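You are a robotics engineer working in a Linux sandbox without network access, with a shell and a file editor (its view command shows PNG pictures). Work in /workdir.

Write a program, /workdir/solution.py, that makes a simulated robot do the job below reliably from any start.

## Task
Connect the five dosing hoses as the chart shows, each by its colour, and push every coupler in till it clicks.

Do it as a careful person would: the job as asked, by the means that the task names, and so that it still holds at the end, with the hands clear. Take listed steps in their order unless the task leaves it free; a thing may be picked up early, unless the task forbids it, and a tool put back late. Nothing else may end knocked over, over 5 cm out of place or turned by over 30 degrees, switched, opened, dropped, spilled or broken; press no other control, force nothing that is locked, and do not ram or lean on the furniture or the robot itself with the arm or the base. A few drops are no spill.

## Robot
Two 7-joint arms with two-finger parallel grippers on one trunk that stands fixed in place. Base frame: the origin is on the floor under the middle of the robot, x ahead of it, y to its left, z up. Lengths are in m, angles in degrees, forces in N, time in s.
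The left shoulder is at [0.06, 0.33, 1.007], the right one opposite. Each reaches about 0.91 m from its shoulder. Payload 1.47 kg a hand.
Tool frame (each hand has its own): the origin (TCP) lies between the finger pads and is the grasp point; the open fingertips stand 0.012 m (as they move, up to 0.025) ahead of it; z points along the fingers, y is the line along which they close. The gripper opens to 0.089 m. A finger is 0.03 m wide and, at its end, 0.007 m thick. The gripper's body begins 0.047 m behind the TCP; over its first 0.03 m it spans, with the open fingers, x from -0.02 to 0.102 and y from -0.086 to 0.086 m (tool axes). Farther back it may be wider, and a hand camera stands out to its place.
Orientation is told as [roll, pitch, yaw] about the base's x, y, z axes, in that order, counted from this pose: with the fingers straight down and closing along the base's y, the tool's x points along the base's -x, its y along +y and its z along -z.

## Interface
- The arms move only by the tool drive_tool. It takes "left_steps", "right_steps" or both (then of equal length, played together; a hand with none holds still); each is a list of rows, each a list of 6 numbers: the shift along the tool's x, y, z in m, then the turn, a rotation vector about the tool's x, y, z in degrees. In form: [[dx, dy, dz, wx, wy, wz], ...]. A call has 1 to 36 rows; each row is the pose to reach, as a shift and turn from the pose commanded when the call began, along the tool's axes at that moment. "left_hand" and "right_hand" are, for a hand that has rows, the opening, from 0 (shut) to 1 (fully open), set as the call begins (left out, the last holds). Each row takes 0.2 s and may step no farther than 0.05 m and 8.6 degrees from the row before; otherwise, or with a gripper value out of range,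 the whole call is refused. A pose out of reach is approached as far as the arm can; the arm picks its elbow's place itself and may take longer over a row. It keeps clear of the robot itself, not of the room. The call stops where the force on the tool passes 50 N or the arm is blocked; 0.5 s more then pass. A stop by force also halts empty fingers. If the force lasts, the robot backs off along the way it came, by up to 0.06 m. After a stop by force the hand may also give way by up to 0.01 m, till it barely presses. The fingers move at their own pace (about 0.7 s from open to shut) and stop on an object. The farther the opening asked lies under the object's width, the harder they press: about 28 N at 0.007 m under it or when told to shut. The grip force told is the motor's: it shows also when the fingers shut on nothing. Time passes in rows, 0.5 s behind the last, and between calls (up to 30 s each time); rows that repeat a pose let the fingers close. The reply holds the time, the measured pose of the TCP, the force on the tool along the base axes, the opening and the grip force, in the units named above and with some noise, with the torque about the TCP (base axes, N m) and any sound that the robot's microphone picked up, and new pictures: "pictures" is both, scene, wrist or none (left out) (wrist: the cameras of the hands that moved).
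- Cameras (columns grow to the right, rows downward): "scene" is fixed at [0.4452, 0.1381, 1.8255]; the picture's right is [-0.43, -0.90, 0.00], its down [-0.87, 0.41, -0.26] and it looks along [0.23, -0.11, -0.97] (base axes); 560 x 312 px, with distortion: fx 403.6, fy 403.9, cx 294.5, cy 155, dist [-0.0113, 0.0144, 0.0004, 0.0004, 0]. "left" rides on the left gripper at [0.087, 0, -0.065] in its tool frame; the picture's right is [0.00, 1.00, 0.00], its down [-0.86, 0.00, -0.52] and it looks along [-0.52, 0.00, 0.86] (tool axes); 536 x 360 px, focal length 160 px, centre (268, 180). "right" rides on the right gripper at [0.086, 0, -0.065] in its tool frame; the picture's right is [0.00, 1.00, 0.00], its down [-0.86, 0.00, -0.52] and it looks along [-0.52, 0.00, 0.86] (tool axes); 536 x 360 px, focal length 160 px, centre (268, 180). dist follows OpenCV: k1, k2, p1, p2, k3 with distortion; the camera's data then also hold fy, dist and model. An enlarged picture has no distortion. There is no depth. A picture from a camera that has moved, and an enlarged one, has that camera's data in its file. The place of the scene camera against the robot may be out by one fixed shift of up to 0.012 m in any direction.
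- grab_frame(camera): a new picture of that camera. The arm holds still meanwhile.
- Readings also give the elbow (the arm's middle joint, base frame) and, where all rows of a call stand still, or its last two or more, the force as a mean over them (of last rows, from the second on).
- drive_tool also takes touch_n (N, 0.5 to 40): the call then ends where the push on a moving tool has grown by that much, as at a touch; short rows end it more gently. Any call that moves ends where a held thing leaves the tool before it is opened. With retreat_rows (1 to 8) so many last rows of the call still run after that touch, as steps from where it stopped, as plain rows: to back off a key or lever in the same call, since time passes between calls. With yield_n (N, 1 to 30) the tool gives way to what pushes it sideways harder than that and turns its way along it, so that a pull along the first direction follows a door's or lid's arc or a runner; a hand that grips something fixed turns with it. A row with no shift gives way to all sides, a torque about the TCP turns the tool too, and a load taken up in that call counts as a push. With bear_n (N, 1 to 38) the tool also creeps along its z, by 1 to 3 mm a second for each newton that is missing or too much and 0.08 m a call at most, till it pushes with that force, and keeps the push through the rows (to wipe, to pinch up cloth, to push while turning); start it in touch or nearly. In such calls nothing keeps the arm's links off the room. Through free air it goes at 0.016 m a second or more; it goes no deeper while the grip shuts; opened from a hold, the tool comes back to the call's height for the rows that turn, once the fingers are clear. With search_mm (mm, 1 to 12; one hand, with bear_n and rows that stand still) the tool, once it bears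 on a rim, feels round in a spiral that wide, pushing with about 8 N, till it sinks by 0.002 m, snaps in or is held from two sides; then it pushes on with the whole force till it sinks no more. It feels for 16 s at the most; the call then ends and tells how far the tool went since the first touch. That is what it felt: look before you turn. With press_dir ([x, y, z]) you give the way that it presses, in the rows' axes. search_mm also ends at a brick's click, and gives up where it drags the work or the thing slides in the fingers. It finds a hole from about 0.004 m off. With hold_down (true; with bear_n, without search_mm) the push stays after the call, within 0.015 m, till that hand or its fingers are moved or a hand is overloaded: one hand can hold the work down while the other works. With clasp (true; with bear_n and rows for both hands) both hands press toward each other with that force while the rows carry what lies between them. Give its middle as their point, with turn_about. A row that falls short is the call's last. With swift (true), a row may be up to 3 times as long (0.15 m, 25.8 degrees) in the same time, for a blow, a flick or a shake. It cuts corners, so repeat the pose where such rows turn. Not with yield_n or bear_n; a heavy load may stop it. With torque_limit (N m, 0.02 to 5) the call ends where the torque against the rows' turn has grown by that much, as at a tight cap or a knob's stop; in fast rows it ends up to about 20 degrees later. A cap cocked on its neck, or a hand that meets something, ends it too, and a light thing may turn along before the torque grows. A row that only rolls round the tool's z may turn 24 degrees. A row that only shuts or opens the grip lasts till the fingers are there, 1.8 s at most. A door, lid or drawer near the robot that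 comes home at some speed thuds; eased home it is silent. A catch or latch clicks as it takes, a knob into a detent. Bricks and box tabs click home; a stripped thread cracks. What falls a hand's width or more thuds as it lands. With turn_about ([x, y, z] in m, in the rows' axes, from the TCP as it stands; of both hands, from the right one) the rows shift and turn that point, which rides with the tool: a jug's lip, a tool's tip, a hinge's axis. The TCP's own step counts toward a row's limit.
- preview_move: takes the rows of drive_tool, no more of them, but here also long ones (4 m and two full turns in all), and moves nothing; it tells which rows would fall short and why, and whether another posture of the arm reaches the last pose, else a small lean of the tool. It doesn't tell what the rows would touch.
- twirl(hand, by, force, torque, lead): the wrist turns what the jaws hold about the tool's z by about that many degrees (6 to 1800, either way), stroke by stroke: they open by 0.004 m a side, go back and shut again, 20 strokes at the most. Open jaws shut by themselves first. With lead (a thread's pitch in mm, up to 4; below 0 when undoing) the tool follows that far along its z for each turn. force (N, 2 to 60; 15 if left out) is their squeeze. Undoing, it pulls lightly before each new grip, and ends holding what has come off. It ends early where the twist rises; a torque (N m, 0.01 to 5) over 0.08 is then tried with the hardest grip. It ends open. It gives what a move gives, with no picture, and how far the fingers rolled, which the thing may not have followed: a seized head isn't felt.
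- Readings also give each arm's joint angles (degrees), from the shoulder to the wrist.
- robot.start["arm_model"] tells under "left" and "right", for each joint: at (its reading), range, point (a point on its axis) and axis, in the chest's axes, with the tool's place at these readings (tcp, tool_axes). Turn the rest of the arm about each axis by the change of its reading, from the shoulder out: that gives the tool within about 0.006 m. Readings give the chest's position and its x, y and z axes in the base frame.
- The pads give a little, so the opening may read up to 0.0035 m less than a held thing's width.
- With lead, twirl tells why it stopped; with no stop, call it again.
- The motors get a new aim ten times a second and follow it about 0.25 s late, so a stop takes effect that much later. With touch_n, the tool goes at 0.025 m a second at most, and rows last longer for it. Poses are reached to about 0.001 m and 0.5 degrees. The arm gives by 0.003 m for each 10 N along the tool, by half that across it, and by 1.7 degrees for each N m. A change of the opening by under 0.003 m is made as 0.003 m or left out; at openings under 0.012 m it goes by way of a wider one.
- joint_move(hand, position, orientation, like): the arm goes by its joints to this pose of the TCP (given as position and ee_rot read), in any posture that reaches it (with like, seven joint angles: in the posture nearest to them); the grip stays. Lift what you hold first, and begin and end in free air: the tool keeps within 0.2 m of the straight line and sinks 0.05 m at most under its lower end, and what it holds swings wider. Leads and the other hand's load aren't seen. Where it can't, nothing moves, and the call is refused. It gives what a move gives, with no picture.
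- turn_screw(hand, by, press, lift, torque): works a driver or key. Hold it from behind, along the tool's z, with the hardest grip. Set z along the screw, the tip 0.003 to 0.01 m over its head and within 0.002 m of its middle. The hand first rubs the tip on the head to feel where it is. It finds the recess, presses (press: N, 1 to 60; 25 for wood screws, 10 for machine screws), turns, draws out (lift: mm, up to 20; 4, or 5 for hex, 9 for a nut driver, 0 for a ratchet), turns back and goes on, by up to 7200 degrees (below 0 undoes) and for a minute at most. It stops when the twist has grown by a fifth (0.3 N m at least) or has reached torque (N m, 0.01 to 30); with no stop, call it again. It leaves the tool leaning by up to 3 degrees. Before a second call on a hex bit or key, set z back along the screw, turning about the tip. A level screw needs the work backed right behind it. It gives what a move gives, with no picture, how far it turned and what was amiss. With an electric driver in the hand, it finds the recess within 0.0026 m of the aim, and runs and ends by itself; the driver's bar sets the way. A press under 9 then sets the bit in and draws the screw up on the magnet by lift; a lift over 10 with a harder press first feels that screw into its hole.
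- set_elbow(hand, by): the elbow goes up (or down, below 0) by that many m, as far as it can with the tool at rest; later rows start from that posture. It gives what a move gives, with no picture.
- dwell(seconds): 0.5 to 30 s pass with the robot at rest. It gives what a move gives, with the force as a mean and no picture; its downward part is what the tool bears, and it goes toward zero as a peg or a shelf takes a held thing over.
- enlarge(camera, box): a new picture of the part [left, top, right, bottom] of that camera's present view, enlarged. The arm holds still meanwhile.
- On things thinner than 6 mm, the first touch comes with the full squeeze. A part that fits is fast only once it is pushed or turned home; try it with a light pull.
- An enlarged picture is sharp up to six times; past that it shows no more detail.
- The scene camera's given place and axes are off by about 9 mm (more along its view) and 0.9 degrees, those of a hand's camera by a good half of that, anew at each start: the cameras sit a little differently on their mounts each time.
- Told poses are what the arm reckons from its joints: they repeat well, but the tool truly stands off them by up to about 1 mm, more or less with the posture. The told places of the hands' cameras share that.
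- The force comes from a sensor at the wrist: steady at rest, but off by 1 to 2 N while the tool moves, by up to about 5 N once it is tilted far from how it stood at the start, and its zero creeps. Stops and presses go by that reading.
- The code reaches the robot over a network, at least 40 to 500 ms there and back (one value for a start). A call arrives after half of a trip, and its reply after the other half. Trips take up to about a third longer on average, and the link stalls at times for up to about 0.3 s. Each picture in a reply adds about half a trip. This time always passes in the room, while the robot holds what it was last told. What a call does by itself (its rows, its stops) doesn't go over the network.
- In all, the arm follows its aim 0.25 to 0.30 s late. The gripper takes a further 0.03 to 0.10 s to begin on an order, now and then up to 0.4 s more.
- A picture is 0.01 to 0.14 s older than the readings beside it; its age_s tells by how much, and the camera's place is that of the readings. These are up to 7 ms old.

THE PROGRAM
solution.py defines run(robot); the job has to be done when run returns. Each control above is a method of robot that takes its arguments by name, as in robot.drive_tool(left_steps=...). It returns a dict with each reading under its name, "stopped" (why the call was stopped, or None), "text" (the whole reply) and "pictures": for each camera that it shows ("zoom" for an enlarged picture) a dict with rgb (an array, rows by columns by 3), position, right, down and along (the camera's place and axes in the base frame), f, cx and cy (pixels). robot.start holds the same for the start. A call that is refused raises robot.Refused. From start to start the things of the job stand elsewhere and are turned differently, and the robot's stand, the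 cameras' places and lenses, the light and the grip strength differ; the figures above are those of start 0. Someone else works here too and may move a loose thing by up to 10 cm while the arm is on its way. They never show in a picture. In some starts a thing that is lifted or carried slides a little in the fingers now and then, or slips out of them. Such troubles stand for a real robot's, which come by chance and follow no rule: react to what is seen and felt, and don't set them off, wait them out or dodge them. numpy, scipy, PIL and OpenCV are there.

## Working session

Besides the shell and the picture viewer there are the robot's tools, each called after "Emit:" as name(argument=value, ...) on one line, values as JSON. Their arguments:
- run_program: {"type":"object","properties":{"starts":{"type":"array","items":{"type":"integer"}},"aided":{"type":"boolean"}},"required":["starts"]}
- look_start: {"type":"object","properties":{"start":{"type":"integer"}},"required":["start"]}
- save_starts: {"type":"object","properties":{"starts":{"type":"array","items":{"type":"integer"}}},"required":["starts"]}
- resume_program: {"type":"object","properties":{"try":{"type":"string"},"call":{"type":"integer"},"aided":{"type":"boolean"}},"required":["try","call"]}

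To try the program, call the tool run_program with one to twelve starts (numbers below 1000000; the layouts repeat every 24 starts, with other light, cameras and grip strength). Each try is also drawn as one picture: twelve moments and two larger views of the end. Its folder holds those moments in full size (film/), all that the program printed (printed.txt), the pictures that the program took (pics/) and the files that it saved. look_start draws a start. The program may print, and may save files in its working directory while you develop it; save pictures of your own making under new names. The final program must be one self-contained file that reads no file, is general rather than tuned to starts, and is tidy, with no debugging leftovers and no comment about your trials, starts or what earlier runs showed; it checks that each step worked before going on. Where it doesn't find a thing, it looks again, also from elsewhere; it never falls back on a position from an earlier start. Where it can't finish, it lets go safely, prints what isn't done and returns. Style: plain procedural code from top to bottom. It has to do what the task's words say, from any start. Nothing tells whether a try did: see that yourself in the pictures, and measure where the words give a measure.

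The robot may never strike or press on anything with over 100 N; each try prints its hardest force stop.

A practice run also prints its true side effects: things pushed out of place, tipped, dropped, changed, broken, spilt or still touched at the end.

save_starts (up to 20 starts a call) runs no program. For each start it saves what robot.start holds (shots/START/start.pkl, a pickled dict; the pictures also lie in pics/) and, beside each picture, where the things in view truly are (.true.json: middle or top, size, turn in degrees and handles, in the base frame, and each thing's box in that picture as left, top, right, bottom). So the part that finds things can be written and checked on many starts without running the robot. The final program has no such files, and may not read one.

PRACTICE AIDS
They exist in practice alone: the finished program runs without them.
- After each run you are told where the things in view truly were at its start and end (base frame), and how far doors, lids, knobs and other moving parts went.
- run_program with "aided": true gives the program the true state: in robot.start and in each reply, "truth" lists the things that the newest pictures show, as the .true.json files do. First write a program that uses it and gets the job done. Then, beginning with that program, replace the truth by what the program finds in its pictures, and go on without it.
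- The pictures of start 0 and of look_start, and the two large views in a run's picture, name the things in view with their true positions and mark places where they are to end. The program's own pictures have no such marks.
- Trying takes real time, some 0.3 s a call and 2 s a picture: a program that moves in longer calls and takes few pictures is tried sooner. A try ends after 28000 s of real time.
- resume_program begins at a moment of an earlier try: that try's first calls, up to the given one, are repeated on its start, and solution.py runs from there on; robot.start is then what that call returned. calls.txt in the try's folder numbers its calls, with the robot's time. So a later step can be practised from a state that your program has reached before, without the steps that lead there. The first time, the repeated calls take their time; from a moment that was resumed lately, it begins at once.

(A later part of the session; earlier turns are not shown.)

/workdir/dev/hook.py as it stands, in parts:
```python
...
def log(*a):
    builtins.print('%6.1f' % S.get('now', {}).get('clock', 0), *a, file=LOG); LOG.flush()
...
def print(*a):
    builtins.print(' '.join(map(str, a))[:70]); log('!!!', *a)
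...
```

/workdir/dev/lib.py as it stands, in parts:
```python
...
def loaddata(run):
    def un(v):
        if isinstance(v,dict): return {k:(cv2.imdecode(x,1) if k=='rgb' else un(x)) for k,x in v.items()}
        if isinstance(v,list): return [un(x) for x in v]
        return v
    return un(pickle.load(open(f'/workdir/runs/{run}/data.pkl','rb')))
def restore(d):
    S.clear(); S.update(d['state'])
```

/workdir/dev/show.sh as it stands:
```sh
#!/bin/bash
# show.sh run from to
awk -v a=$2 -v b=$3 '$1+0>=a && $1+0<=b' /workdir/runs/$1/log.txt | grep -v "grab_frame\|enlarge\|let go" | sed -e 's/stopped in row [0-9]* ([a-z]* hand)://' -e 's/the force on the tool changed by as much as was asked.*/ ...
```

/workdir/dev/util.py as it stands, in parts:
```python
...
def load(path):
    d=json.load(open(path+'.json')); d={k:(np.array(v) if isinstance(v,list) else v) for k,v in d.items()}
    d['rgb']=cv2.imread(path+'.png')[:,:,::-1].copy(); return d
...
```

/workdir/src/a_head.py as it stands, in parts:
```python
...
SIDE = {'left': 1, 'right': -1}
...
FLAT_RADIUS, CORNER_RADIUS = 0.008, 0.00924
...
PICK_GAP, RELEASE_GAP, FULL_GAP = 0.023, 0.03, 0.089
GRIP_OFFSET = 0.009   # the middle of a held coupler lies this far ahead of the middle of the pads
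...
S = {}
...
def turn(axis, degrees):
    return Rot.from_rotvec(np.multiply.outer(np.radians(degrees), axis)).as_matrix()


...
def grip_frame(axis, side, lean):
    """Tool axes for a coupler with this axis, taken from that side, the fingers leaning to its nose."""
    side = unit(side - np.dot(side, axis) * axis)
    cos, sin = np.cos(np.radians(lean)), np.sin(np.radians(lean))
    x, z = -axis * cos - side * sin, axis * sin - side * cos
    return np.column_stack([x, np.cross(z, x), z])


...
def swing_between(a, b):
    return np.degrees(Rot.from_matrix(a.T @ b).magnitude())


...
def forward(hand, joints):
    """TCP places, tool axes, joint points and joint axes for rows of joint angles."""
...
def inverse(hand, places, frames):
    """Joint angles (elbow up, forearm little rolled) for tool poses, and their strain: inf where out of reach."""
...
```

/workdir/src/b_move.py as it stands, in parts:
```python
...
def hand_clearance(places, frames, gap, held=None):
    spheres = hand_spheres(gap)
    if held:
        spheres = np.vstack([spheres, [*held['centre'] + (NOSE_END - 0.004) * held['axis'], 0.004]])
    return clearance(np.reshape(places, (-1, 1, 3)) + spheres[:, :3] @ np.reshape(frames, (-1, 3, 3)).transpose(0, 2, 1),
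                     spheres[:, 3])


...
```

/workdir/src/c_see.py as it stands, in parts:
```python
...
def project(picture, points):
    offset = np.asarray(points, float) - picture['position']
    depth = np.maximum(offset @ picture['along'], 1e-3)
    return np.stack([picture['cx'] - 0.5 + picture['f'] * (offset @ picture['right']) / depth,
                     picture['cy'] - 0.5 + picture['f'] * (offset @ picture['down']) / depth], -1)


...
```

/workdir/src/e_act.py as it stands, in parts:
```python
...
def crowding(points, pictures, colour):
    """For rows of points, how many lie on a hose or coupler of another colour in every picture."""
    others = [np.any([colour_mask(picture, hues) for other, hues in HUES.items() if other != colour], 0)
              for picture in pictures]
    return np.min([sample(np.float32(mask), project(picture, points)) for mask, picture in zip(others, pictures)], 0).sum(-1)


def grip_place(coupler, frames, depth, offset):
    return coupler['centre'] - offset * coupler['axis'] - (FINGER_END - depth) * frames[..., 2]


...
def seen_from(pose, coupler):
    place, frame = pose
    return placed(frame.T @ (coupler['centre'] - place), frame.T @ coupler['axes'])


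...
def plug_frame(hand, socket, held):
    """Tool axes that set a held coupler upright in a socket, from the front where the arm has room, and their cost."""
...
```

```bash
cd /workdir && cat > dev/t52.py <<'E'
import sys,re,glob,pickle
import numpy as np
exec(''.join(open('src/'+f).read() for f in ('a_head.py','b_move.py')))
st=pickle.load(open('shots/0/start.pkl','rb'))
S.update(arm_model=st['arm_model'],chest=np.array(st['chest position']))
rows=[]
for f in sorted(glob.glob('runs/017*/log.txt')+glob.glob('runs/02*/log.txt')):
    prev={}
    for l in open(f):
        m=re.search(r'#\d+ (joint|drive) ([lr]) .*?\[([-\d., ]+)\] \[([-\d ]+)\] (dq (\d+))?',l)
        if not m: continue
        h={'l':'left','r':'right'}[m.group(2)]; q=np.array(m.group(4).split(),float)
        if m.group(1)=='joint' and h in prev:
            dq=int(m.group(6)); p,fr=forward(h,q)[:2]
            if fr[0][2,2]>-0.45:
                g=inverse(h,p,fr)[0][0] if dq>12 else q
                P,F=forward(h,np.linspace(prev[h],g,21))[:2]
                dev=np.linalg.norm(P[:,None]-np.linspace(P[0],P[-1],60),axis=2).min(1).max()
                if prev[h][5]<0 and g[5]<-55 and abs(g[2])<15: rows.append((dq,h[0],prev[h].astype(int),g.round().astype(int),p[0].round(2),round(dev,3),round(P[:,2].min()-min(P[0,2],P[-1,2]),3),round(swing_between(F[0],F[-1])),round(np.linalg.norm(P[0]-P[-1]),2)))
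        prev[h]=q
ok=[r for r in rows if r[0]<=12]; bad=[r for r in rows if r[0]>12]
print(len(ok),len(bad))
for r in sorted(ok,key=lambda r:r[3][5])[::max(1,len(ok)//22)]: print(*r)
print()
for r in sorted(bad,key=lambda r:r[3][5])[::max(1,len(bad)//16)]: print(*r)
E
python3 dev/t52.py
```

```text
147 70
0 r [  4  46   1 134   7 -79 -16] [  6  58   1 121  13 -87 -11] [ 0.66 -0.32  0.84] 0.002 0.0 11 0.03
0 r [  1  40   1 140   0 -70 -20] [  4  46   1 134   7 -79 -16] [ 0.64 -0.31  0.86] 0.001 0.0 11 0.02
0 r [-22  40   1 134 -21 -67 -16] [-17  47   0 130 -11 -76 -12] [ 0.65 -0.46  0.86] 0.001 0.0 10 0.01
0 l [ -1  28   0 135  -1 -62 -12] [  4  38   0 127  11 -73 -12] [0.69 0.34 0.96] 0.002 0.0 11 0.02
0 l [ -3  30   3 133   0 -61 -13] [  6  39   0 125  12 -71 -13] [0.7  0.32 0.96] 0.002 0.0 10 0.02
0 r [-20  42   1 133 -20 -66  10] [-14  47   0 129  -9 -70   0] [ 0.66 -0.44  0.84] 0.001 0.0 10 0.02
0 r [ -9  41   1 136 -15 -67  10] [ -5  46  -1 131 -11 -70   2] [ 0.66 -0.34  0.83] 0.0 0.0 9 0.02
0 r [ -8  41   1 136 -13 -67  10] [ -6  45   0 131 -11 -69   1] [ 0.66 -0.34  0.84] 0.0 0.0 10 0.02
0 r [ 16  33   0 133   0 -42 -13] [ 24  47   0 127  20 -68  -2] [ 0.65 -0.16  0.84] 0.007 0.0 27 0.01
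1 r [-13  39   1 136 -15 -62  10] [ -9  46  -1 129 -11 -68   2] [ 0.67 -0.39  0.84] 0.001 0.0 10 0.03
0 r [-31  29   3 136 -42 -46 -23] [-22  40   1 134 -21 -67 -16] [ 0.64 -0.45  0.87] 0.004 0.0 25 0.02
0 r [  0  36   1 138 -10 -64  15] [  2  42   0 132  -8 -67   1] [ 0.66 -0.27  0.86] 0.0 0.0 14 0.02
0 r [ 13  44   0 129   2 -58  32] [ -8  42   1 136 -14 -67  11] [ 0.64 -0.34  0.83] 0.006 0.0 20 0.14
0 r [  2  45   3 130  -5 -60  29] [-14  41   1 135 -16 -66  11] [ 0.64 -0.39  0.84] 0.005 0.0 19 0.14
0 r [ 19  46   1 126   9 -57  29] [  2  41   0 136  -6 -66  12] [ 0.64 -0.28  0.84] 0.006 0.0 19 0.13
0 r [ 27  30  -2 135  10 -40 -12] [ 32  49  -1 122  28 -65  -4] [ 0.65 -0.12  0.84] 0.006 0.0 26 0.03
0 r [-31  27   4 139 -38 -45 -23] [-21  39   1 135 -19 -65 -16] [ 0.64 -0.45  0.86] 0.003 0.0 22 0.03
0 r [ -9  44   3 130 -19 -58  31] [-21  41   1 133 -21 -64  11] [ 0.64 -0.45  0.85] 0.004 0.0 21 0.14
0 r [ 25  46   0 125  13 -54  41] [ 10  37   1 136   1 -63  14] [ 0.64 -0.22  0.87] 0.005 0.0 28 0.12
0 r [ 30  29  -2 128  14 -31 -22] [ 32  46   0 119  25 -61  -6] [ 0.66 -0.08  0.87] 0.006 0.0 31 0.02
0 r [-15  44   4 129 -22 -58  31] [-28  42   2 130 -28 -60  13] [ 0.64 -0.48  0.84] 0.004 0.0 19 0.13
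0 l [ 30  47  -1 120  16 -50  45] [ 22  37  -1 133   7 -58  16] [0.64 0.14 0.86] 0.003 0.0 32 0.09
0 r [ 44  26  -8 130  22 -27 -17] [ 36  48  -1 115  23 -57  -6] [ 0.66 -0.03  0.86] 0.007 0.0 26 0.06
0 r [ 29  48   0 120  15 -52  41] [ 16  35  -1 136   0 -56  16] [ 0.64 -0.18  0.86] 0.006 0.0 29 0.12
0 r [ 21  46   2 125   7 -54  43] [  9  32   0 139  -2 -56  16] [ 0.64 -0.23  0.87] 0.005 0.0 28 0.13

80 r [ -6  26   1 150 -14 -53 -31] [  6  60   2 121  13 -89 -11] [ 0.66 -0.31  0.83] 0.011 0.0 43 0.08
75 r [-15  24   3 142 -24 -44 -26] [  0  54   1 125   7 -87 -11] [ 0.66 -0.36  0.86] 0.013 0.0 42 0.04
55 r [  2  25   0 149 -11 -50 -29] [ 10  58   1 122  13 -86 -11] [ 0.66 -0.27  0.83] 0.011 0.0 40 0.07
75 r [-15  24   3 142 -24 -44 -25] [  1  54   1 125   8 -85 -10] [ 0.66 -0.35  0.86] 0.013 0.0 41 0.04
92 r [ 13  26   0 148   1 -50 -30] [ 18  59   3 118  20 -85 -13] [ 0.66 -0.21  0.83] 0.011 0.0 40 0.08
93 r [ 11  26   1 148   0 -50 -32] [ 17  59   2 119  20 -84 -14] [ 0.66 -0.21  0.83] 0.01 0.0 41 0.08
77 r [-10  24   4 140 -23 -41 -26] [  4  52   1 127   7 -84 -12] [ 0.66 -0.31  0.86] 0.016 0.0 40 0.03
71 r [ 44  30  -2 133  54 -48  18] [ 22  57   1 117   7 -83   7] [ 0.65 -0.11  0.86] 0.012 0.0 45 0.07
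77 r [-18  26   3 136 -23 -38 -31] [ -4  50   1 127   9 -81 -12] [ 0.66 -0.41  0.86] 0.017 0.0 45 0.01
86 l [  9  -2  -6 153 -14 -27 -22] [ 14  33   0 138  16 -77 -13] [0.64 0.25 0.95] 0.015 0.0 39 0.06
87 l [  7  -3  -4 153 -14 -26 -23] [ 14  32   0 138  16 -76 -13] [0.64 0.25 0.96] 0.015 0.0 40 0.06
89 l [ -2   9   1 142 -12 -32 -25] [ 11  38   0 129  17 -74 -12] [0.68 0.29 0.95] 0.016 0.0 38 0.05
94 l [ 13  11  -1 148   7 -47 -20] [ 17  32   0 136  20 -71 -13] [0.65 0.24 0.96] 0.006 0.0 20 0.04
58 l [ 16   5   1 144   7 -27 -24] [ 22  30   0 138  17 -70  -2] [0.63 0.19 0.96] 0.01 0.0 35 0.03
61 l [ 47  28  -8 130  21 -31 -34] [ 38  58   2 106  27 -70 -22] [ 0.65 -0.    0.86] 0.018 0.0 37 0.07
65 r [ 44  29  -7 125  12 -26 -29] [ 38  56   1 106  23 -66 -19] [0.66 0.02 0.86] 0.018 0.0 37 0.06
32 l [ 50  31  -9 123  19 -25 -33] [ 40  59   2 101  26 -65 -23] [ 0.66 -0.05  0.86] 0.02 0.0 38 0.07
134 r [ 29  23   8 136  32 -38 -21] [ 34  57   2 103  38 -60  -2] [ 0.7  -0.07  0.84] 0.012 0.0 32 0.12
```

```bash
cd /workdir && cat > dev/t53.py <<'E'
exec(open('dev/lib.py').read())
D=loaddata('021_start4')
for d in D:
    T=[t for t in d['truth'] or [] if 'jerrycan' in t['name'] and 'deter' in t['name']]
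    if d['clock']>830 and d['clock']<1125 and T: print(d['kind'],d['clock'],d['state']['sockets'][0],[(t['centre'],t.get('yaw'),t.get('turn')) for t in T])
print(T)
E
python3 dev/t53.py; ls runs/021_start4/pics | wc -l; grep -n "#58[1-4] \|#55[0-9] " runs/021_start4/log.txt | cut -c1-120; ls runs/021_start4/pics | grep "^58[0-9]\|^56"
```

```text
look 868.0 [0.7494 0.3538 0.8961] [([0.791, 0.351, 0.823], -93.0, None)]
look 873.0 [0.7494 0.3538 0.8961] [([0.791, 0.351, 0.823], -93.0, None)]
held 929.4 [0.7508 0.3543 0.8961] [([0.793, 0.351, 0.823], -94.0, None)]
[]
756
840: 882.8 #550 drive l {'touch_n': 3} [0.6423, 0.3016, 0.7677] [ -4  36   4 101  11  43 -97]  F [0.6, 0.6, 0.5] gap 0.0
841: 886.0 #551 drive l {'left_hand': 0.0} [0.6423, 0.302, 0.7678] [ -4  36   4 101  11  43 -97]  F [0.6, 0.9, 0.4] gap 
842: 887.3 #552 drive l {'touch_n': 20} [0.6422, 0.3021, 0.7981] [ -4  33   5 101  10  46 -96]  F [0.7, 0.8, 0.1] gap 0.
843: 889.9 #553 enlarge [201, 185, 335, 275]
846: 889.9 #554 drive l  [0.642, 0.3024, 0.9032] [ -5  25   5  95   9  60 -94]  F [0.7, 0.7, 0.2] gap 0.0185  
847: 894.0 #555 joint l  [0.6582, 0.4031, 0.8024] [ -12   36    3   94    9   50 -105] dq 2 F [1.2, -9.3, 5.2] gap 0.018
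848: 895.3 #556 drive l {'touch_n': 3} [0.6578, 0.4023, 0.8017] [ -11   36    2   94    8   50 -105]  F [-0.9, -3.1, 1.2
849: 896.2 #557 drive l {'left_hand': 0.34} [0.656, 0.4025, 0.8003] [ -11   36    2   95    8   50 -104]  F [-2.1, 0.3, 
850: 898.5 #558 drive l  [0.6575, 0.4097, 0.8471] [ -12   33    3   92    8   55 -105]  F [0.5, 0.9, 0.3] gap 0.03  
853: 900.3 #559 joint l  [0.6299, 0.2755, 1.0398] [  5   0   1 113   0  41   0] dq 0 F [0.1, 1.7, 0.3] gap 0.03  
881: 934.0 #581 joint l  [0.6778, 0.2904, 0.9555] [ 71  90 -82 134   5 -58  77] dq 89 F [-0.8, 3.1, 1.0] gap 0.0166  
882: 937.3 #582 enlarge [123, 147, 337, 291]
883: 937.3 #583 grab_frame 
885: 937.3 #584 enlarge [201, 179, 335, 269]
561_left.json
561_left.png
562_zoom.json
562_zoom.png
564_left.json
564_left.png
565_zoom.json
565_zoom.png
567_left.json
567_left.png
568_zoom.json
568_zoom.png
580_left.json
580_left.png
581_zoom.json
581_zoom.png
583_left.json
583_left.png
585_left.json
585_left.png
587_left.json
587_left.png
588_zoom.json
588_zoom.png
```

```bash
cd /workdir && cat > dev/t54.py <<'E'
exec(open('dev/lib.py').read())
import os
P='runs/021_start4/pics/'
fs=sorted(f for f in os.listdir(P) if f.endswith('png') and 548<=int(f[:3])<=584)
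print(fs)
D=loaddata('021_start4')
d=[d for d in D if d['clock']==929.4][0]; print([t for t in d['truth'] if 'deter' in t['name']])
E
python3 dev/t54.py; grep -n "" runs/021_start4/calls.txt | sed -n 578,590p | cut -c1-120
```

```text
['548_zoom.png', '552_left.png', '553_zoom.png', '555_left.png', '556_zoom.png', '558_left.png', '559_zoom.png', '561_left.png', '562_zoom.png', '564_left.png', '565_zoom.png', '567_left.png', '568_zoom.png', '571_left.png', '572_zoom.png', '574_left.png', '575_zoom.png', '577_left.png', '578_zoom.png', '580_left.png', '581_zoom.png', '583_left.png']
[{'name': 'detergent jerrycan', 'centre': [0.793, 0.351, 0.823], 'size': [0.104, 0.15, 0.167], 'yaw': -94.0, 'tilt': 0, 'foot_top_z': [0.74, 0.907]}]
578:578 934.0 s joint_move
579:579 937.3 s joint_move
580:580 937.6 s enlarge
581:581 937.9 s grab_frame
582:582 938.3 s enlarge
583:583 941.0 s drive_tool
584:584 943.6 s drive_tool
585:585 945.5 s drive_tool
586:586 962.2 s drive_tool
587:587 966.2 s drive_tool
588:588 967.6 s drive_tool
589:589 968.8 s drive_tool
590:590 970.2 s drive_tool
```

```bash
cd /workdir && cat > dev/t54.py <<'E'
exec(open('dev/lib.py').read())
import os
P='runs/021_start4/pics/'
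sel=[]
for f in sorted(glob.glob(P+'*.json')):
    if 'true' in f: continue
    d=json.load(open(f))
    if np.linalg.norm(np.array(d['position'])-[0.62,0.285,1.04])<0.04 and d['along'][0]>0.6: sel.append(f[:-5])
print(sel)
ims=[cv2.resize(cv2.imread(f+'.png'),(536,360)) for f in sel[-3:]]
cv2.imwrite('v/a.png',np.hstack(ims))
E
python3 dev/t54.py
```

```text
['runs/021_start4/pics/637_zoom', 'runs/021_start4/pics/638_left', 'runs/021_start4/pics/639_zoom']
```

View /workdir/v/a.png

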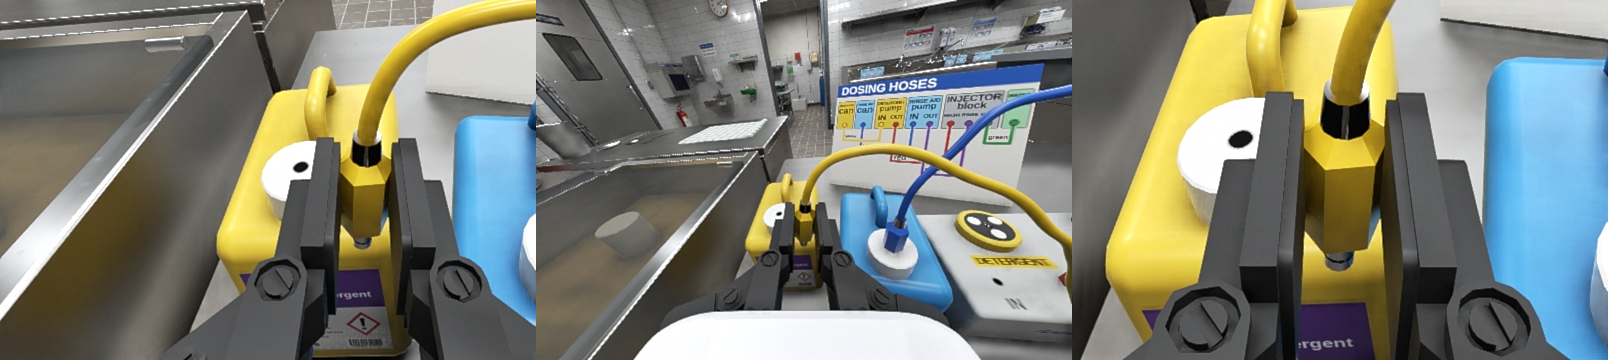

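```bash
cd /workdir && cat > dev/t55.py <<'E'
import re,glob,numpy as np
rows=[]
for f in sorted(glob.glob('runs/01[67]*/log.txt')+glob.glob('runs/02*/log.txt')):
    L=open(f).read().split('\n'); held=None
    for i,l in enumerate(L):
        m=re.search(r'held \[(.*?)\] lean (\S+)',l)
        if m:
            c=np.array(m.group(1).split(),float); ln=np.radians(float(m.group(2))); ax=np.array([-np.cos(ln),0,np.sin(ln)])
            held=((np.array([0,0,0.025])-c)@np.cross([0,1,0],ax),np.degrees(ln))
        if ' nose [' in l:
            out='fail'; n=0
            for k in L[i+1:i+40]:
                if ' push 25' in k or ' push 32' in k: n+=1
                if ' holds ' in k and 'True' in k: out='ok' if n==1 else 'regrip'; break
                if ' nose [' in k or '!!!' in k: break
            rows.append((held[0]*1000,held[1],out,f[5:16],l[:6]))
for lo,hi in ((-5,1),(1,2),(2,3),(3,4),(4,5),(5,6),(6,20)):
    r=[x[2] for x in rows if lo<=x[0]<hi]; print(lo,hi,len(r),{k:r.count(k) for k in set(r)})
print([(round(x[0],1),round(x[1]),x[3],x[4]) for x in rows if x[2]=='fail'])
E
python3 dev/t55.py; cat > dev/t56.py <<'E'
exec(open('dev/lib.py').read())
D=loaddata('021_start4'); st=pickle.load(open('shots/4/start.pkl','rb'))
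d=[d for d in D if d['clock']==889.9][0]; restore(d); S.update(arm_model=st['arm_model'],chest=np.array(st['chest position']),held={'left':seen_from(d['pose'],d['fit'])},now={})
for q in ([-12,36,3,94,9,50,-105],[-5,25,5,95,9,60,-94]):
    p,fr=forward('left',q)[:2]; print(p,fr[0].round(2),hand_clearance(p,fr,0.018))
P,F=forward('left',np.linspace([-5,25,5,95,9,60,-94],[-12,36,3,94,9,50,-105],9))[:2]; print(hand_clearance(P,F,0.018)[1])
print(S['sockets'][:2])
S['plugged']={}
for i in range(10):
    for hand in SIDE:
        print(i,hand[0],[round(float(plug_frame(hand,S['sockets'][i],dict(centre=GRIP_OFFSET*(turn(Y,l)@-X)+0.018*Z,axis=turn(Y,l)@-X))[1]),1) for l in (-3,0,3,6,10)],end=' | ')
    print()
E
python3 dev/t56.py
```

```text
-5 1 5 {'ok': 5}
1 2 5 {'ok': 5}
2 3 11 {'regrip': 1, 'ok': 9, 'fail': 1}
3 4 32 {'regrip': 2, 'ok': 29, 'fail': 1}
4 5 70 {'regrip': 2, 'ok': 68}
5 6 31 {'regrip': 3, 'ok': 28}
6 20 79 {'regrip': 4, 'ok': 72, 'fail': 3}
[(np.float64(7.6), 6, '016_start11', ' 155.9'), (np.float64(9.9), 16, '016_start11', ' 725.7'), (np.float64(3.3), 17, '017_start1/', ' 121.0'), (np.float64(9.7), 18, '020_start6/', ' 110.8'), (np.float64(2.5), 6, '021_start4/', ' 943.6')]
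[[0.6603 0.4029 0.808 ]] [[ 0.   -1.    0.03]
 [-0.99 -0.01 -0.15]
 [ 0.15 -0.03 -0.99]] (array([0.0405]), array([-0.0158]))
[[0.6442 0.3035 0.9032]] [[ 0.02 -1.    0.01]
 [-0.98 -0.02 -0.17]
 [ 0.17 -0.01 -0.99]] (array([0.1357]), array([0.0244]))
[ 0.0244  0.0291  0.0273  0.0162  0.0078  0.0053 -0.0029 -0.0063 -0.0158]
[[0.7494 0.3538 0.8961]
 [0.7149 0.214  0.8961]]
0 l [0.0, 0.0, 0.0, 0.0, 0.0] | 0 r [inf, inf, inf, inf, inf] | 
1 l [0.2, 0.0, 0.0, 0.0, 0.0] | 1 r [0.3, 0.3, 0.3, 0.3, 0.3] | 
2 l [3.0, 1.5, 0.4, 0.2, 0.2] | 2 r [2.8, 1.4, 0.5, 0.3, 0.2] | 
3 l [2.9, 1.7, 0.6, 0.2, 0.1] | 3 r [3.1, 1.7, 0.6, 0.2, 0.1] | 
4 l [2.9, 1.5, 0.5, 0.3, 0.2] | 4 r [3.3, 1.7, 0.5, 0.1, 0.1] | 
5 l [1.8, 1.4, 1.2, 0.4, 0.3] | 5 r [3.3, 1.6, 0.3, 0.0, 0.0] | 
6 l [inf, inf, inf, inf, inf] | 6 r [5.8, 3.1, 1.8, 0.7, 0.0] | 
7 l [inf, inf, inf, inf, inf] | 7 r [6.2, 3.4, 2.1, 0.8, 0.0] | 
8 l [inf, inf, inf, inf, inf] | 8 r [5.9, 3.1, 1.9, 0.7, 0.0] | 
9 l [inf, inf, inf, inf, inf] | 9 r [1.1, 1.0, 0.7, 0.1, 0.0] | 
```

```bash
cd /workdir && cat > dev/t57.py <<'E'
exec(open('dev/lib.py').read())
run,tl,colour,y=sys.argv[1],float(sys.argv[2]),sys.argv[3],float(sys.argv[4])
D=loaddata(run); st=pickle.load(open('shots/4/start.pkl','rb'))
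d=[d for d in D if d['kind']=='look' and d['clock']<=tl][-1]; restore(d); S.update(arm_model=st['arm_model'],chest=np.array(st['chest position']),now={})
pics=d['wide']; axis=-Y
rest=S['foot'][2]+FLAT_RADIUS
backs=np.arange(0.075,0.185,0.01); ys=y+np.arange(-0.12,0.061,0.02)
spots=np.array([[S['foot'][0]-b,a,rest] for b in backs for a in ys])
around = np.array(np.meshgrid(*[np.arange(-0.024, 0.025, 0.004)] * 2, [S['foot'][2] + 0.004 - rest])).reshape(3, -1).T
print(ys);print(np.c_[S['foot'][0]-backs,crowding(spots[:,None]+around,pics,colour).reshape(len(backs),-1).round()])
fa=np.tile(grip_frame(axis, Z - 0.01 * X, 10), (len(spots), 1, 1))
print((1000*hand_clearance(grip_place(dict(centre=spots, axis=axis), fa, 0.005, GRIP_OFFSET),fa,PICK_GAP)[1]).reshape(len(backs),-1)[:,3].round())
xs,yy=np.meshgrid(np.arange(0.76,0.5,-0.0007),np.arange(y+0.2,y-0.2,-0.0007),indexing='ij')
P=np.stack([xs,yy,np.full_like(xs,0.744)],-1)
cv2.imwrite('v/a.png',np.hstack([cv2.remap(p['rgb'][:,:,::-1].copy(),project(p,P).astype(np.float32),None,cv2.INTER_CUBIC) for p in pics]))
E
python3 dev/t57.py 021_start4 233 yellow -0.095
```

```text
[-0.215 -0.195 -0.175 -0.155 -0.135 -0.115 -0.095 -0.075 -0.055 -0.035]
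[[ 0.6546  0.      0.      0.      0.      0.      0.      0.      0.      0.      0.    ]
 [ 0.6446  1.      3.      9.     14.     16.     16.     12.      4.      0.      0.    ]
 [ 0.6346 24.     22.     21.     20.     20.     19.     16.     15.     11.      6.    ]
 [ 0.6246 17.     19.     18.     17.     16.     17.     18.     15.     14.     12.    ]
 [ 0.6146 24.     22.     21.     20.     20.     19.     16.     19.     22.     22.    ]
 [ 0.6046 38.     38.     33.     26.     27.     31.     33.     35.     44.     40.    ]
 [ 0.5946 38.     37.     32.     27.     22.     23.     22.     31.     41.     39.    ]
 [ 0.5846 21.     20.     18.     17.     18.     16.     15.     20.     34.     36.    ]
 [ 0.5746 15.     15.     15.     15.     15.     16.     13.     19.     28.     27.    ]
 [ 0.5646 21.     20.     18.     17.     18.     16.     15.     17.     23.     21.    ]
 [ 0.5546  0.      3.      8.     13.     10.      5.      0.      2.      4.      4.    ]]
[-10.  -7.  -3.   1.  11.  21.  31.  41.  51.  61.  71.]
```

View /workdir/v/a.png

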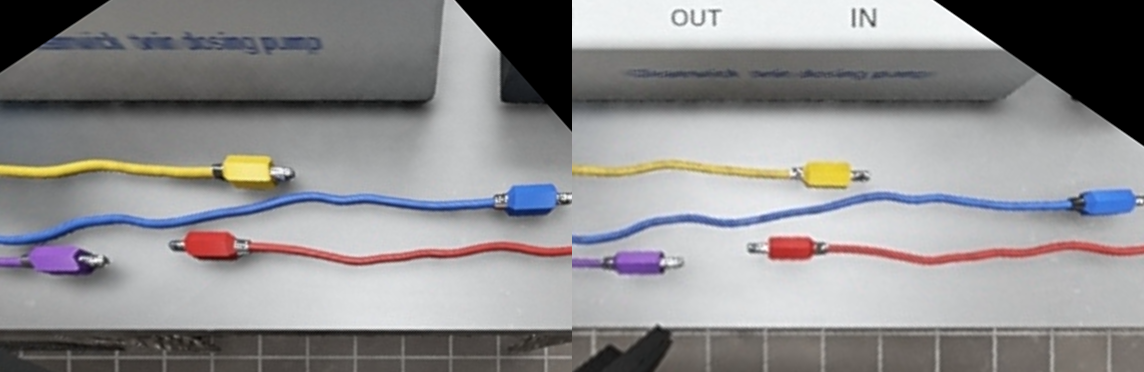

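```bash
cd /workdir && grep "=== END\|!!!\|grip \|measure\|put down\|_hand': 0.0" runs/021_start10/log.txt | awk '$1>130 && $1<420' | sed -e 's/  */ /g' -e 's/drive . {[^}]*}//' | cut -c1-135
```

```text
 130.8 measure green [ 0.6373 -0.2549 0.7637] [-0.42 0.43 -0.8 ] edges 34 match 0.84 err [0.3 1.1 0.7] tilt 37/37
 130.8 grip right 0.009 cost 0.19 depth 0.009 lean 16 z [ 0.73 0.09 -0.68]
 139.3 #97  [0.6318, -0.2606, 0.7796] [ 5 35 2 136 1 -37 28] F [-0.3, 0.0, 0.3] gap 0.0179 
 161.9 === END yellow [8, 9] [[0.675, 0.429, 0.749], [0.642, -0.031, 0.75]]
 172.9 measure yellow [ 0.6428 -0.0329 0.7469] [-0.07 -1. -0. ] edges 35 match 0.89 err [ 0.8 2.1 -1.1] tilt 90/90
 172.9 grip left 0.009 cost 2.99 depth 0.000 lean 10 z [ 0.24 -0.19 -0.95]
 172.9 grip right 0.009 cost 3.24 depth 0.000 lean 10 z [ 0.24 -0.19 -0.95]
 172.9 grip left 0.009 cost 1.57 depth 0.003 lean 0 z [ 0.26 -0.02 -0.97]
 172.9 grip right 0.009 cost 1.57 depth 0.003 lean 0 z [ 0.26 -0.02 -0.97]
 185.6 #125  [0.6379, -0.0241, 0.769] [ 37 46 -5 88 -8 33 126] F [-0.1, 0.1, 0.1] gap 0.0171 
 198.3 put down at [ 0.6061 -0.0554 0.7487]
 198.3 === END yellow [8, 9] [[0.675, 0.429, 0.749], [0.606, -0.055, 0.749]]
 203.7 measure yellow [ 0.6072 -0.0543 0.7469] [-0.06 -1. 0. ] edges 34 match 0.88 err [ 1.2 1.7 -1.1] tilt 90/90
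 203.7 grip left 0.009 cost 2.06 depth 0.005 lean 10 z [-0.01 -0.17 -0.98]
 203.7 grip right 0.009 cost 2.24 depth 0.005 lean 10 z [-0.01 -0.17 -0.98]
 214.3 #144  [0.6092, -0.0413, 0.7783] [ 30 47 2 81 10 47 111] F [-1.9, 1.4, 7.7] gap 0.0091 
 219.3 !!! yellow hose: the fingers missed the yellow coupler
 219.3 === END yellow [8, 9] [[0.675, 0.429, 0.749], [0.607, -0.054, 0.749]]
 223.7 measure yellow [ 0.6104 -0.0552 0.747 ] [-0.06 -1. 0. ] edges 32 match 0.89 err [ 0.4 1.8 -1. ] tilt 90/90
 223.7 grip left 0.009 cost 2.09 depth 0.005 lean 0 z [-0.13 0.01 -0.99]
 223.7 grip right 0.009 cost 2.09 depth 0.005 lean 0 z [-0.13 0.01 -0.99]
 234.5 #158  [0.6141, -0.0454, 0.7686] [ 33 60 0 56 4 70 118] F [-0.8, 0.3, 0.7] gap 0.0182 
 246.7 put down at [ 0.6061 -0.0756 0.7487]
 246.7 === END yellow [8, 9] [[0.675, 0.429, 0.749], [0.606, -0.076, 0.749]]
 252.0 measure yellow [ 0.6097 -0.0751 0.7467] [-0.03 -1. -0. ] edges 30 match 0.87 err [ 0.7 1.9 -1.3] tilt 90/90
 252.0 grip left 0.009 cost 2.23 depth 0.005 lean 10 z [-0. -0.17 -0.98]
 252.0 grip right 0.009 cost 2.42 depth 0.005 lean 10 z [-0. -0.17 -0.98]
 262.5 #177  [0.6106, -0.062, 0.7772] [ 32 49 2 78 10 47 115] F [-2.1, 1.7, 6.7] gap 0.0106 
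 267.2 !!! yellow hose: the fingers missed the yellow coupler
 267.2 === END yellow [8, 9] [[0.675, 0.429, 0.749], [0.61, -0.075, 0.749]]
 272.4 measure yellow [ 0.606 -0.0763 0.7476] [-0.01 -1. 0.03] edges 34 match 0.86 err [ 1. 1.7 -0.4] tilt 92/92
 272.4 grip left 0.009 cost 2.26 depth 0.005 lean 0 z [-0.13 0. -0.99]
 272.4 grip right 0.009 cost 2.26 depth 0.005 lean 0 z [-0.13 0. -0.99]
 284.0 #192  [0.6081, -0.0676, 0.7697] [ 23 45 2 84 2 58 -66] F [0.2, 0.7, 2.8] gap 0.0182 
 296.5 put down at [ 0.6061 -0.0986 0.7487]
 296.5 === END yellow [8, 9] [[0.675, 0.429, 0.749], [0.606, -0.099, 0.749]]
 305.4 measure yellow [ 0.6064 -0.0969 0.7478] [-0.02 -1. 0.01] edges 31 match 0.83 err [ 0.4 2.1 -0.2] tilt 91/91
 305.4 grip left 0.009 cost 2.25 depth 0.005 lean 10 z [-0. -0.17 -0.98]
 305.4 grip right 0.009 cost 2.44 depth 0.005 lean 10 z [-0. -0.17 -0.98]
 315.3 #213  [0.6081, -0.0844, 0.7769] [ 33 52 3 74 8 49 119] F [-1.9, 1.1, 5.7] gap 0.011 
 320.2 !!! yellow hose: the fingers missed the yellow coupler
 320.2 === END yellow [8, 9] [[0.675, 0.429, 0.749], [0.606, -0.097, 0.749]]
 325.5 measure yellow [ 0.609 -0.0975 0.7466] [-0.02 -1. -0. ] edges 30 match 0.84 err [ 1. 1.5 -1.4] tilt 90/90
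 325.5 grip left 0.009 cost 2.27 depth 0.005 lean 0 z [ 0.13 -0. -0.99]
 325.5 grip right 0.009 cost 2.20 depth 0.005 lean 0 z [-0.13 0. -0.99]
 340.4 #228  [0.6111, -0.0889, 0.7695] [ 21 44 2 85 2 58 -68] F [-0.4, -0.6, 2.6] gap 0.0179 
 353.0 put down at [ 0.6461 -0.2197 0.7487]
 353.0 === END yellow [8, 9] [[0.675, 0.429, 0.749], [0.646, -0.22, 0.749]]
 357.7 measure yellow [ 0.6468 -0.2189 0.7484] [-0.01 -1. 0.01] edges 34 match 0.89 err [-0.2 1.1 0.4] tilt 91/91
 357.7 grip left 0.009 cost 3.00 depth 0.000 lean 10 z [ 0.25 -0.18 -0.95]
 357.7 grip right 0.009 cost 1.22 depth 0.005 lean 10 z [-0. -0.17 -0.98]
 367.8 #247  [0.6476, -0.2074, 0.7675] [ 16 41 -1 92 -11 50 -67] F [0.2, -0.6, 0.6] gap 0.0182 
 398.0 === END yellow [2, 8, 9] [[0.671, 0.455, 0.761], [0.647, -0.219, 0.749]]
 411.7 measure yellow [0.6392 0.4356 0.7552] [-0.53 0.71 -0.47] edges 33 match 0.86 err [-0.8 1.6 0.2] tilt 62/61
 411.7 grip left 0.009 cost 0.34 depth 0.009 lean 16 z [ 0.32 -0.01 -0.95]
```

```bash
cd /workdir && dev/show.sh 021_start10 207 219 | cut -c1-200; dev/show.sh 021_start4 300 309 | cut -c1-200; python3 dev/t57.py 021_start10 204 yellow -0.055 >/dev/null
```

```text
 207.8 #140 joint l [0.6083, -0.0332, 0.8175] [ 30 42 2 82 10 51 112] dq 0 F [-0.2, 0.2, 0.0] gap 0.0228 
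 210.8 refit moved [-0.3 0.6 -0.6] turned 0.2 edges 33 match 0.89 err [0.9 2.3 0.1] tilt 90/90
 210.8 #142 drive l [0.608, -0.037, 0.7899] [ 30 45 2 82 10 48 111] F [-0.2, 0.3, 0.0] gap 0.0228 
 212.0 #143 drive l {'touch_n': 3} [0.6081, -0.0413, 0.7722] [ 30 47 2 82 10 46 111] F [-0.4, 0.1, 0.8] gap 0.0228 TOUCH
 214.3 #144 drive l {'left_hand': 0.0} [0.6092, -0.0413, 0.7783] [ 30 47 2 81 10 47 111] F [-1.9, 1.4, 7.7] gap 0.0091 
 215.6 #145 drive l {'left_hand': 0.34} [0.6091, -0.041, 0.78] [ 30 47 2 81 10 48 111] F [-0.3, 0.0, 0.0] gap 0.03 
 217.9 #146 drive l [0.6083, -0.0339, 0.8162] [ 30 43 2 82 10 51 111] F [-0.4, 0.1, -0.2] gap 0.03 
 300.6 refit moved [ 0.2 -0.1 0.4] turned 0.4 edges 43 match 0.91 err [-0.5 0.8 0.6] tilt 90/90
 300.6 #180 drive l [0.579, -0.086, 0.7905] [ 37 57 0 58 5 71 121] F [-0.2, -0.6, 0.5] gap 0.0233 
 302.5 #181 drive l {'touch_n': 3} [0.5783, -0.0876, 0.7755] [ 38 58 0 59 5 69 121] F [-0.3, -0.3, 1.9] gap 0.0233 TOUCH
 304.9 #182 drive l {'left_hand': 0.0} [0.5783, -0.0869, 0.7763] [ 38 58 0 59 5 69 121] F [0.0, -0.9, 3.2] gap 0.0129 
 306.3 #183 drive l {'left_hand': 0.34} [0.578, -0.0867, 0.7758] [ 38 58 0 60 5 69 121] F [-0.3, -0.3, 1.7] gap 0.0296 
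 307.6 #184 drive l [0.583, -0.0873, 0.82] [ 37 56 0 55 5 75 121] F [-0.1, -0.1, 0.2] gap 0.03 
```

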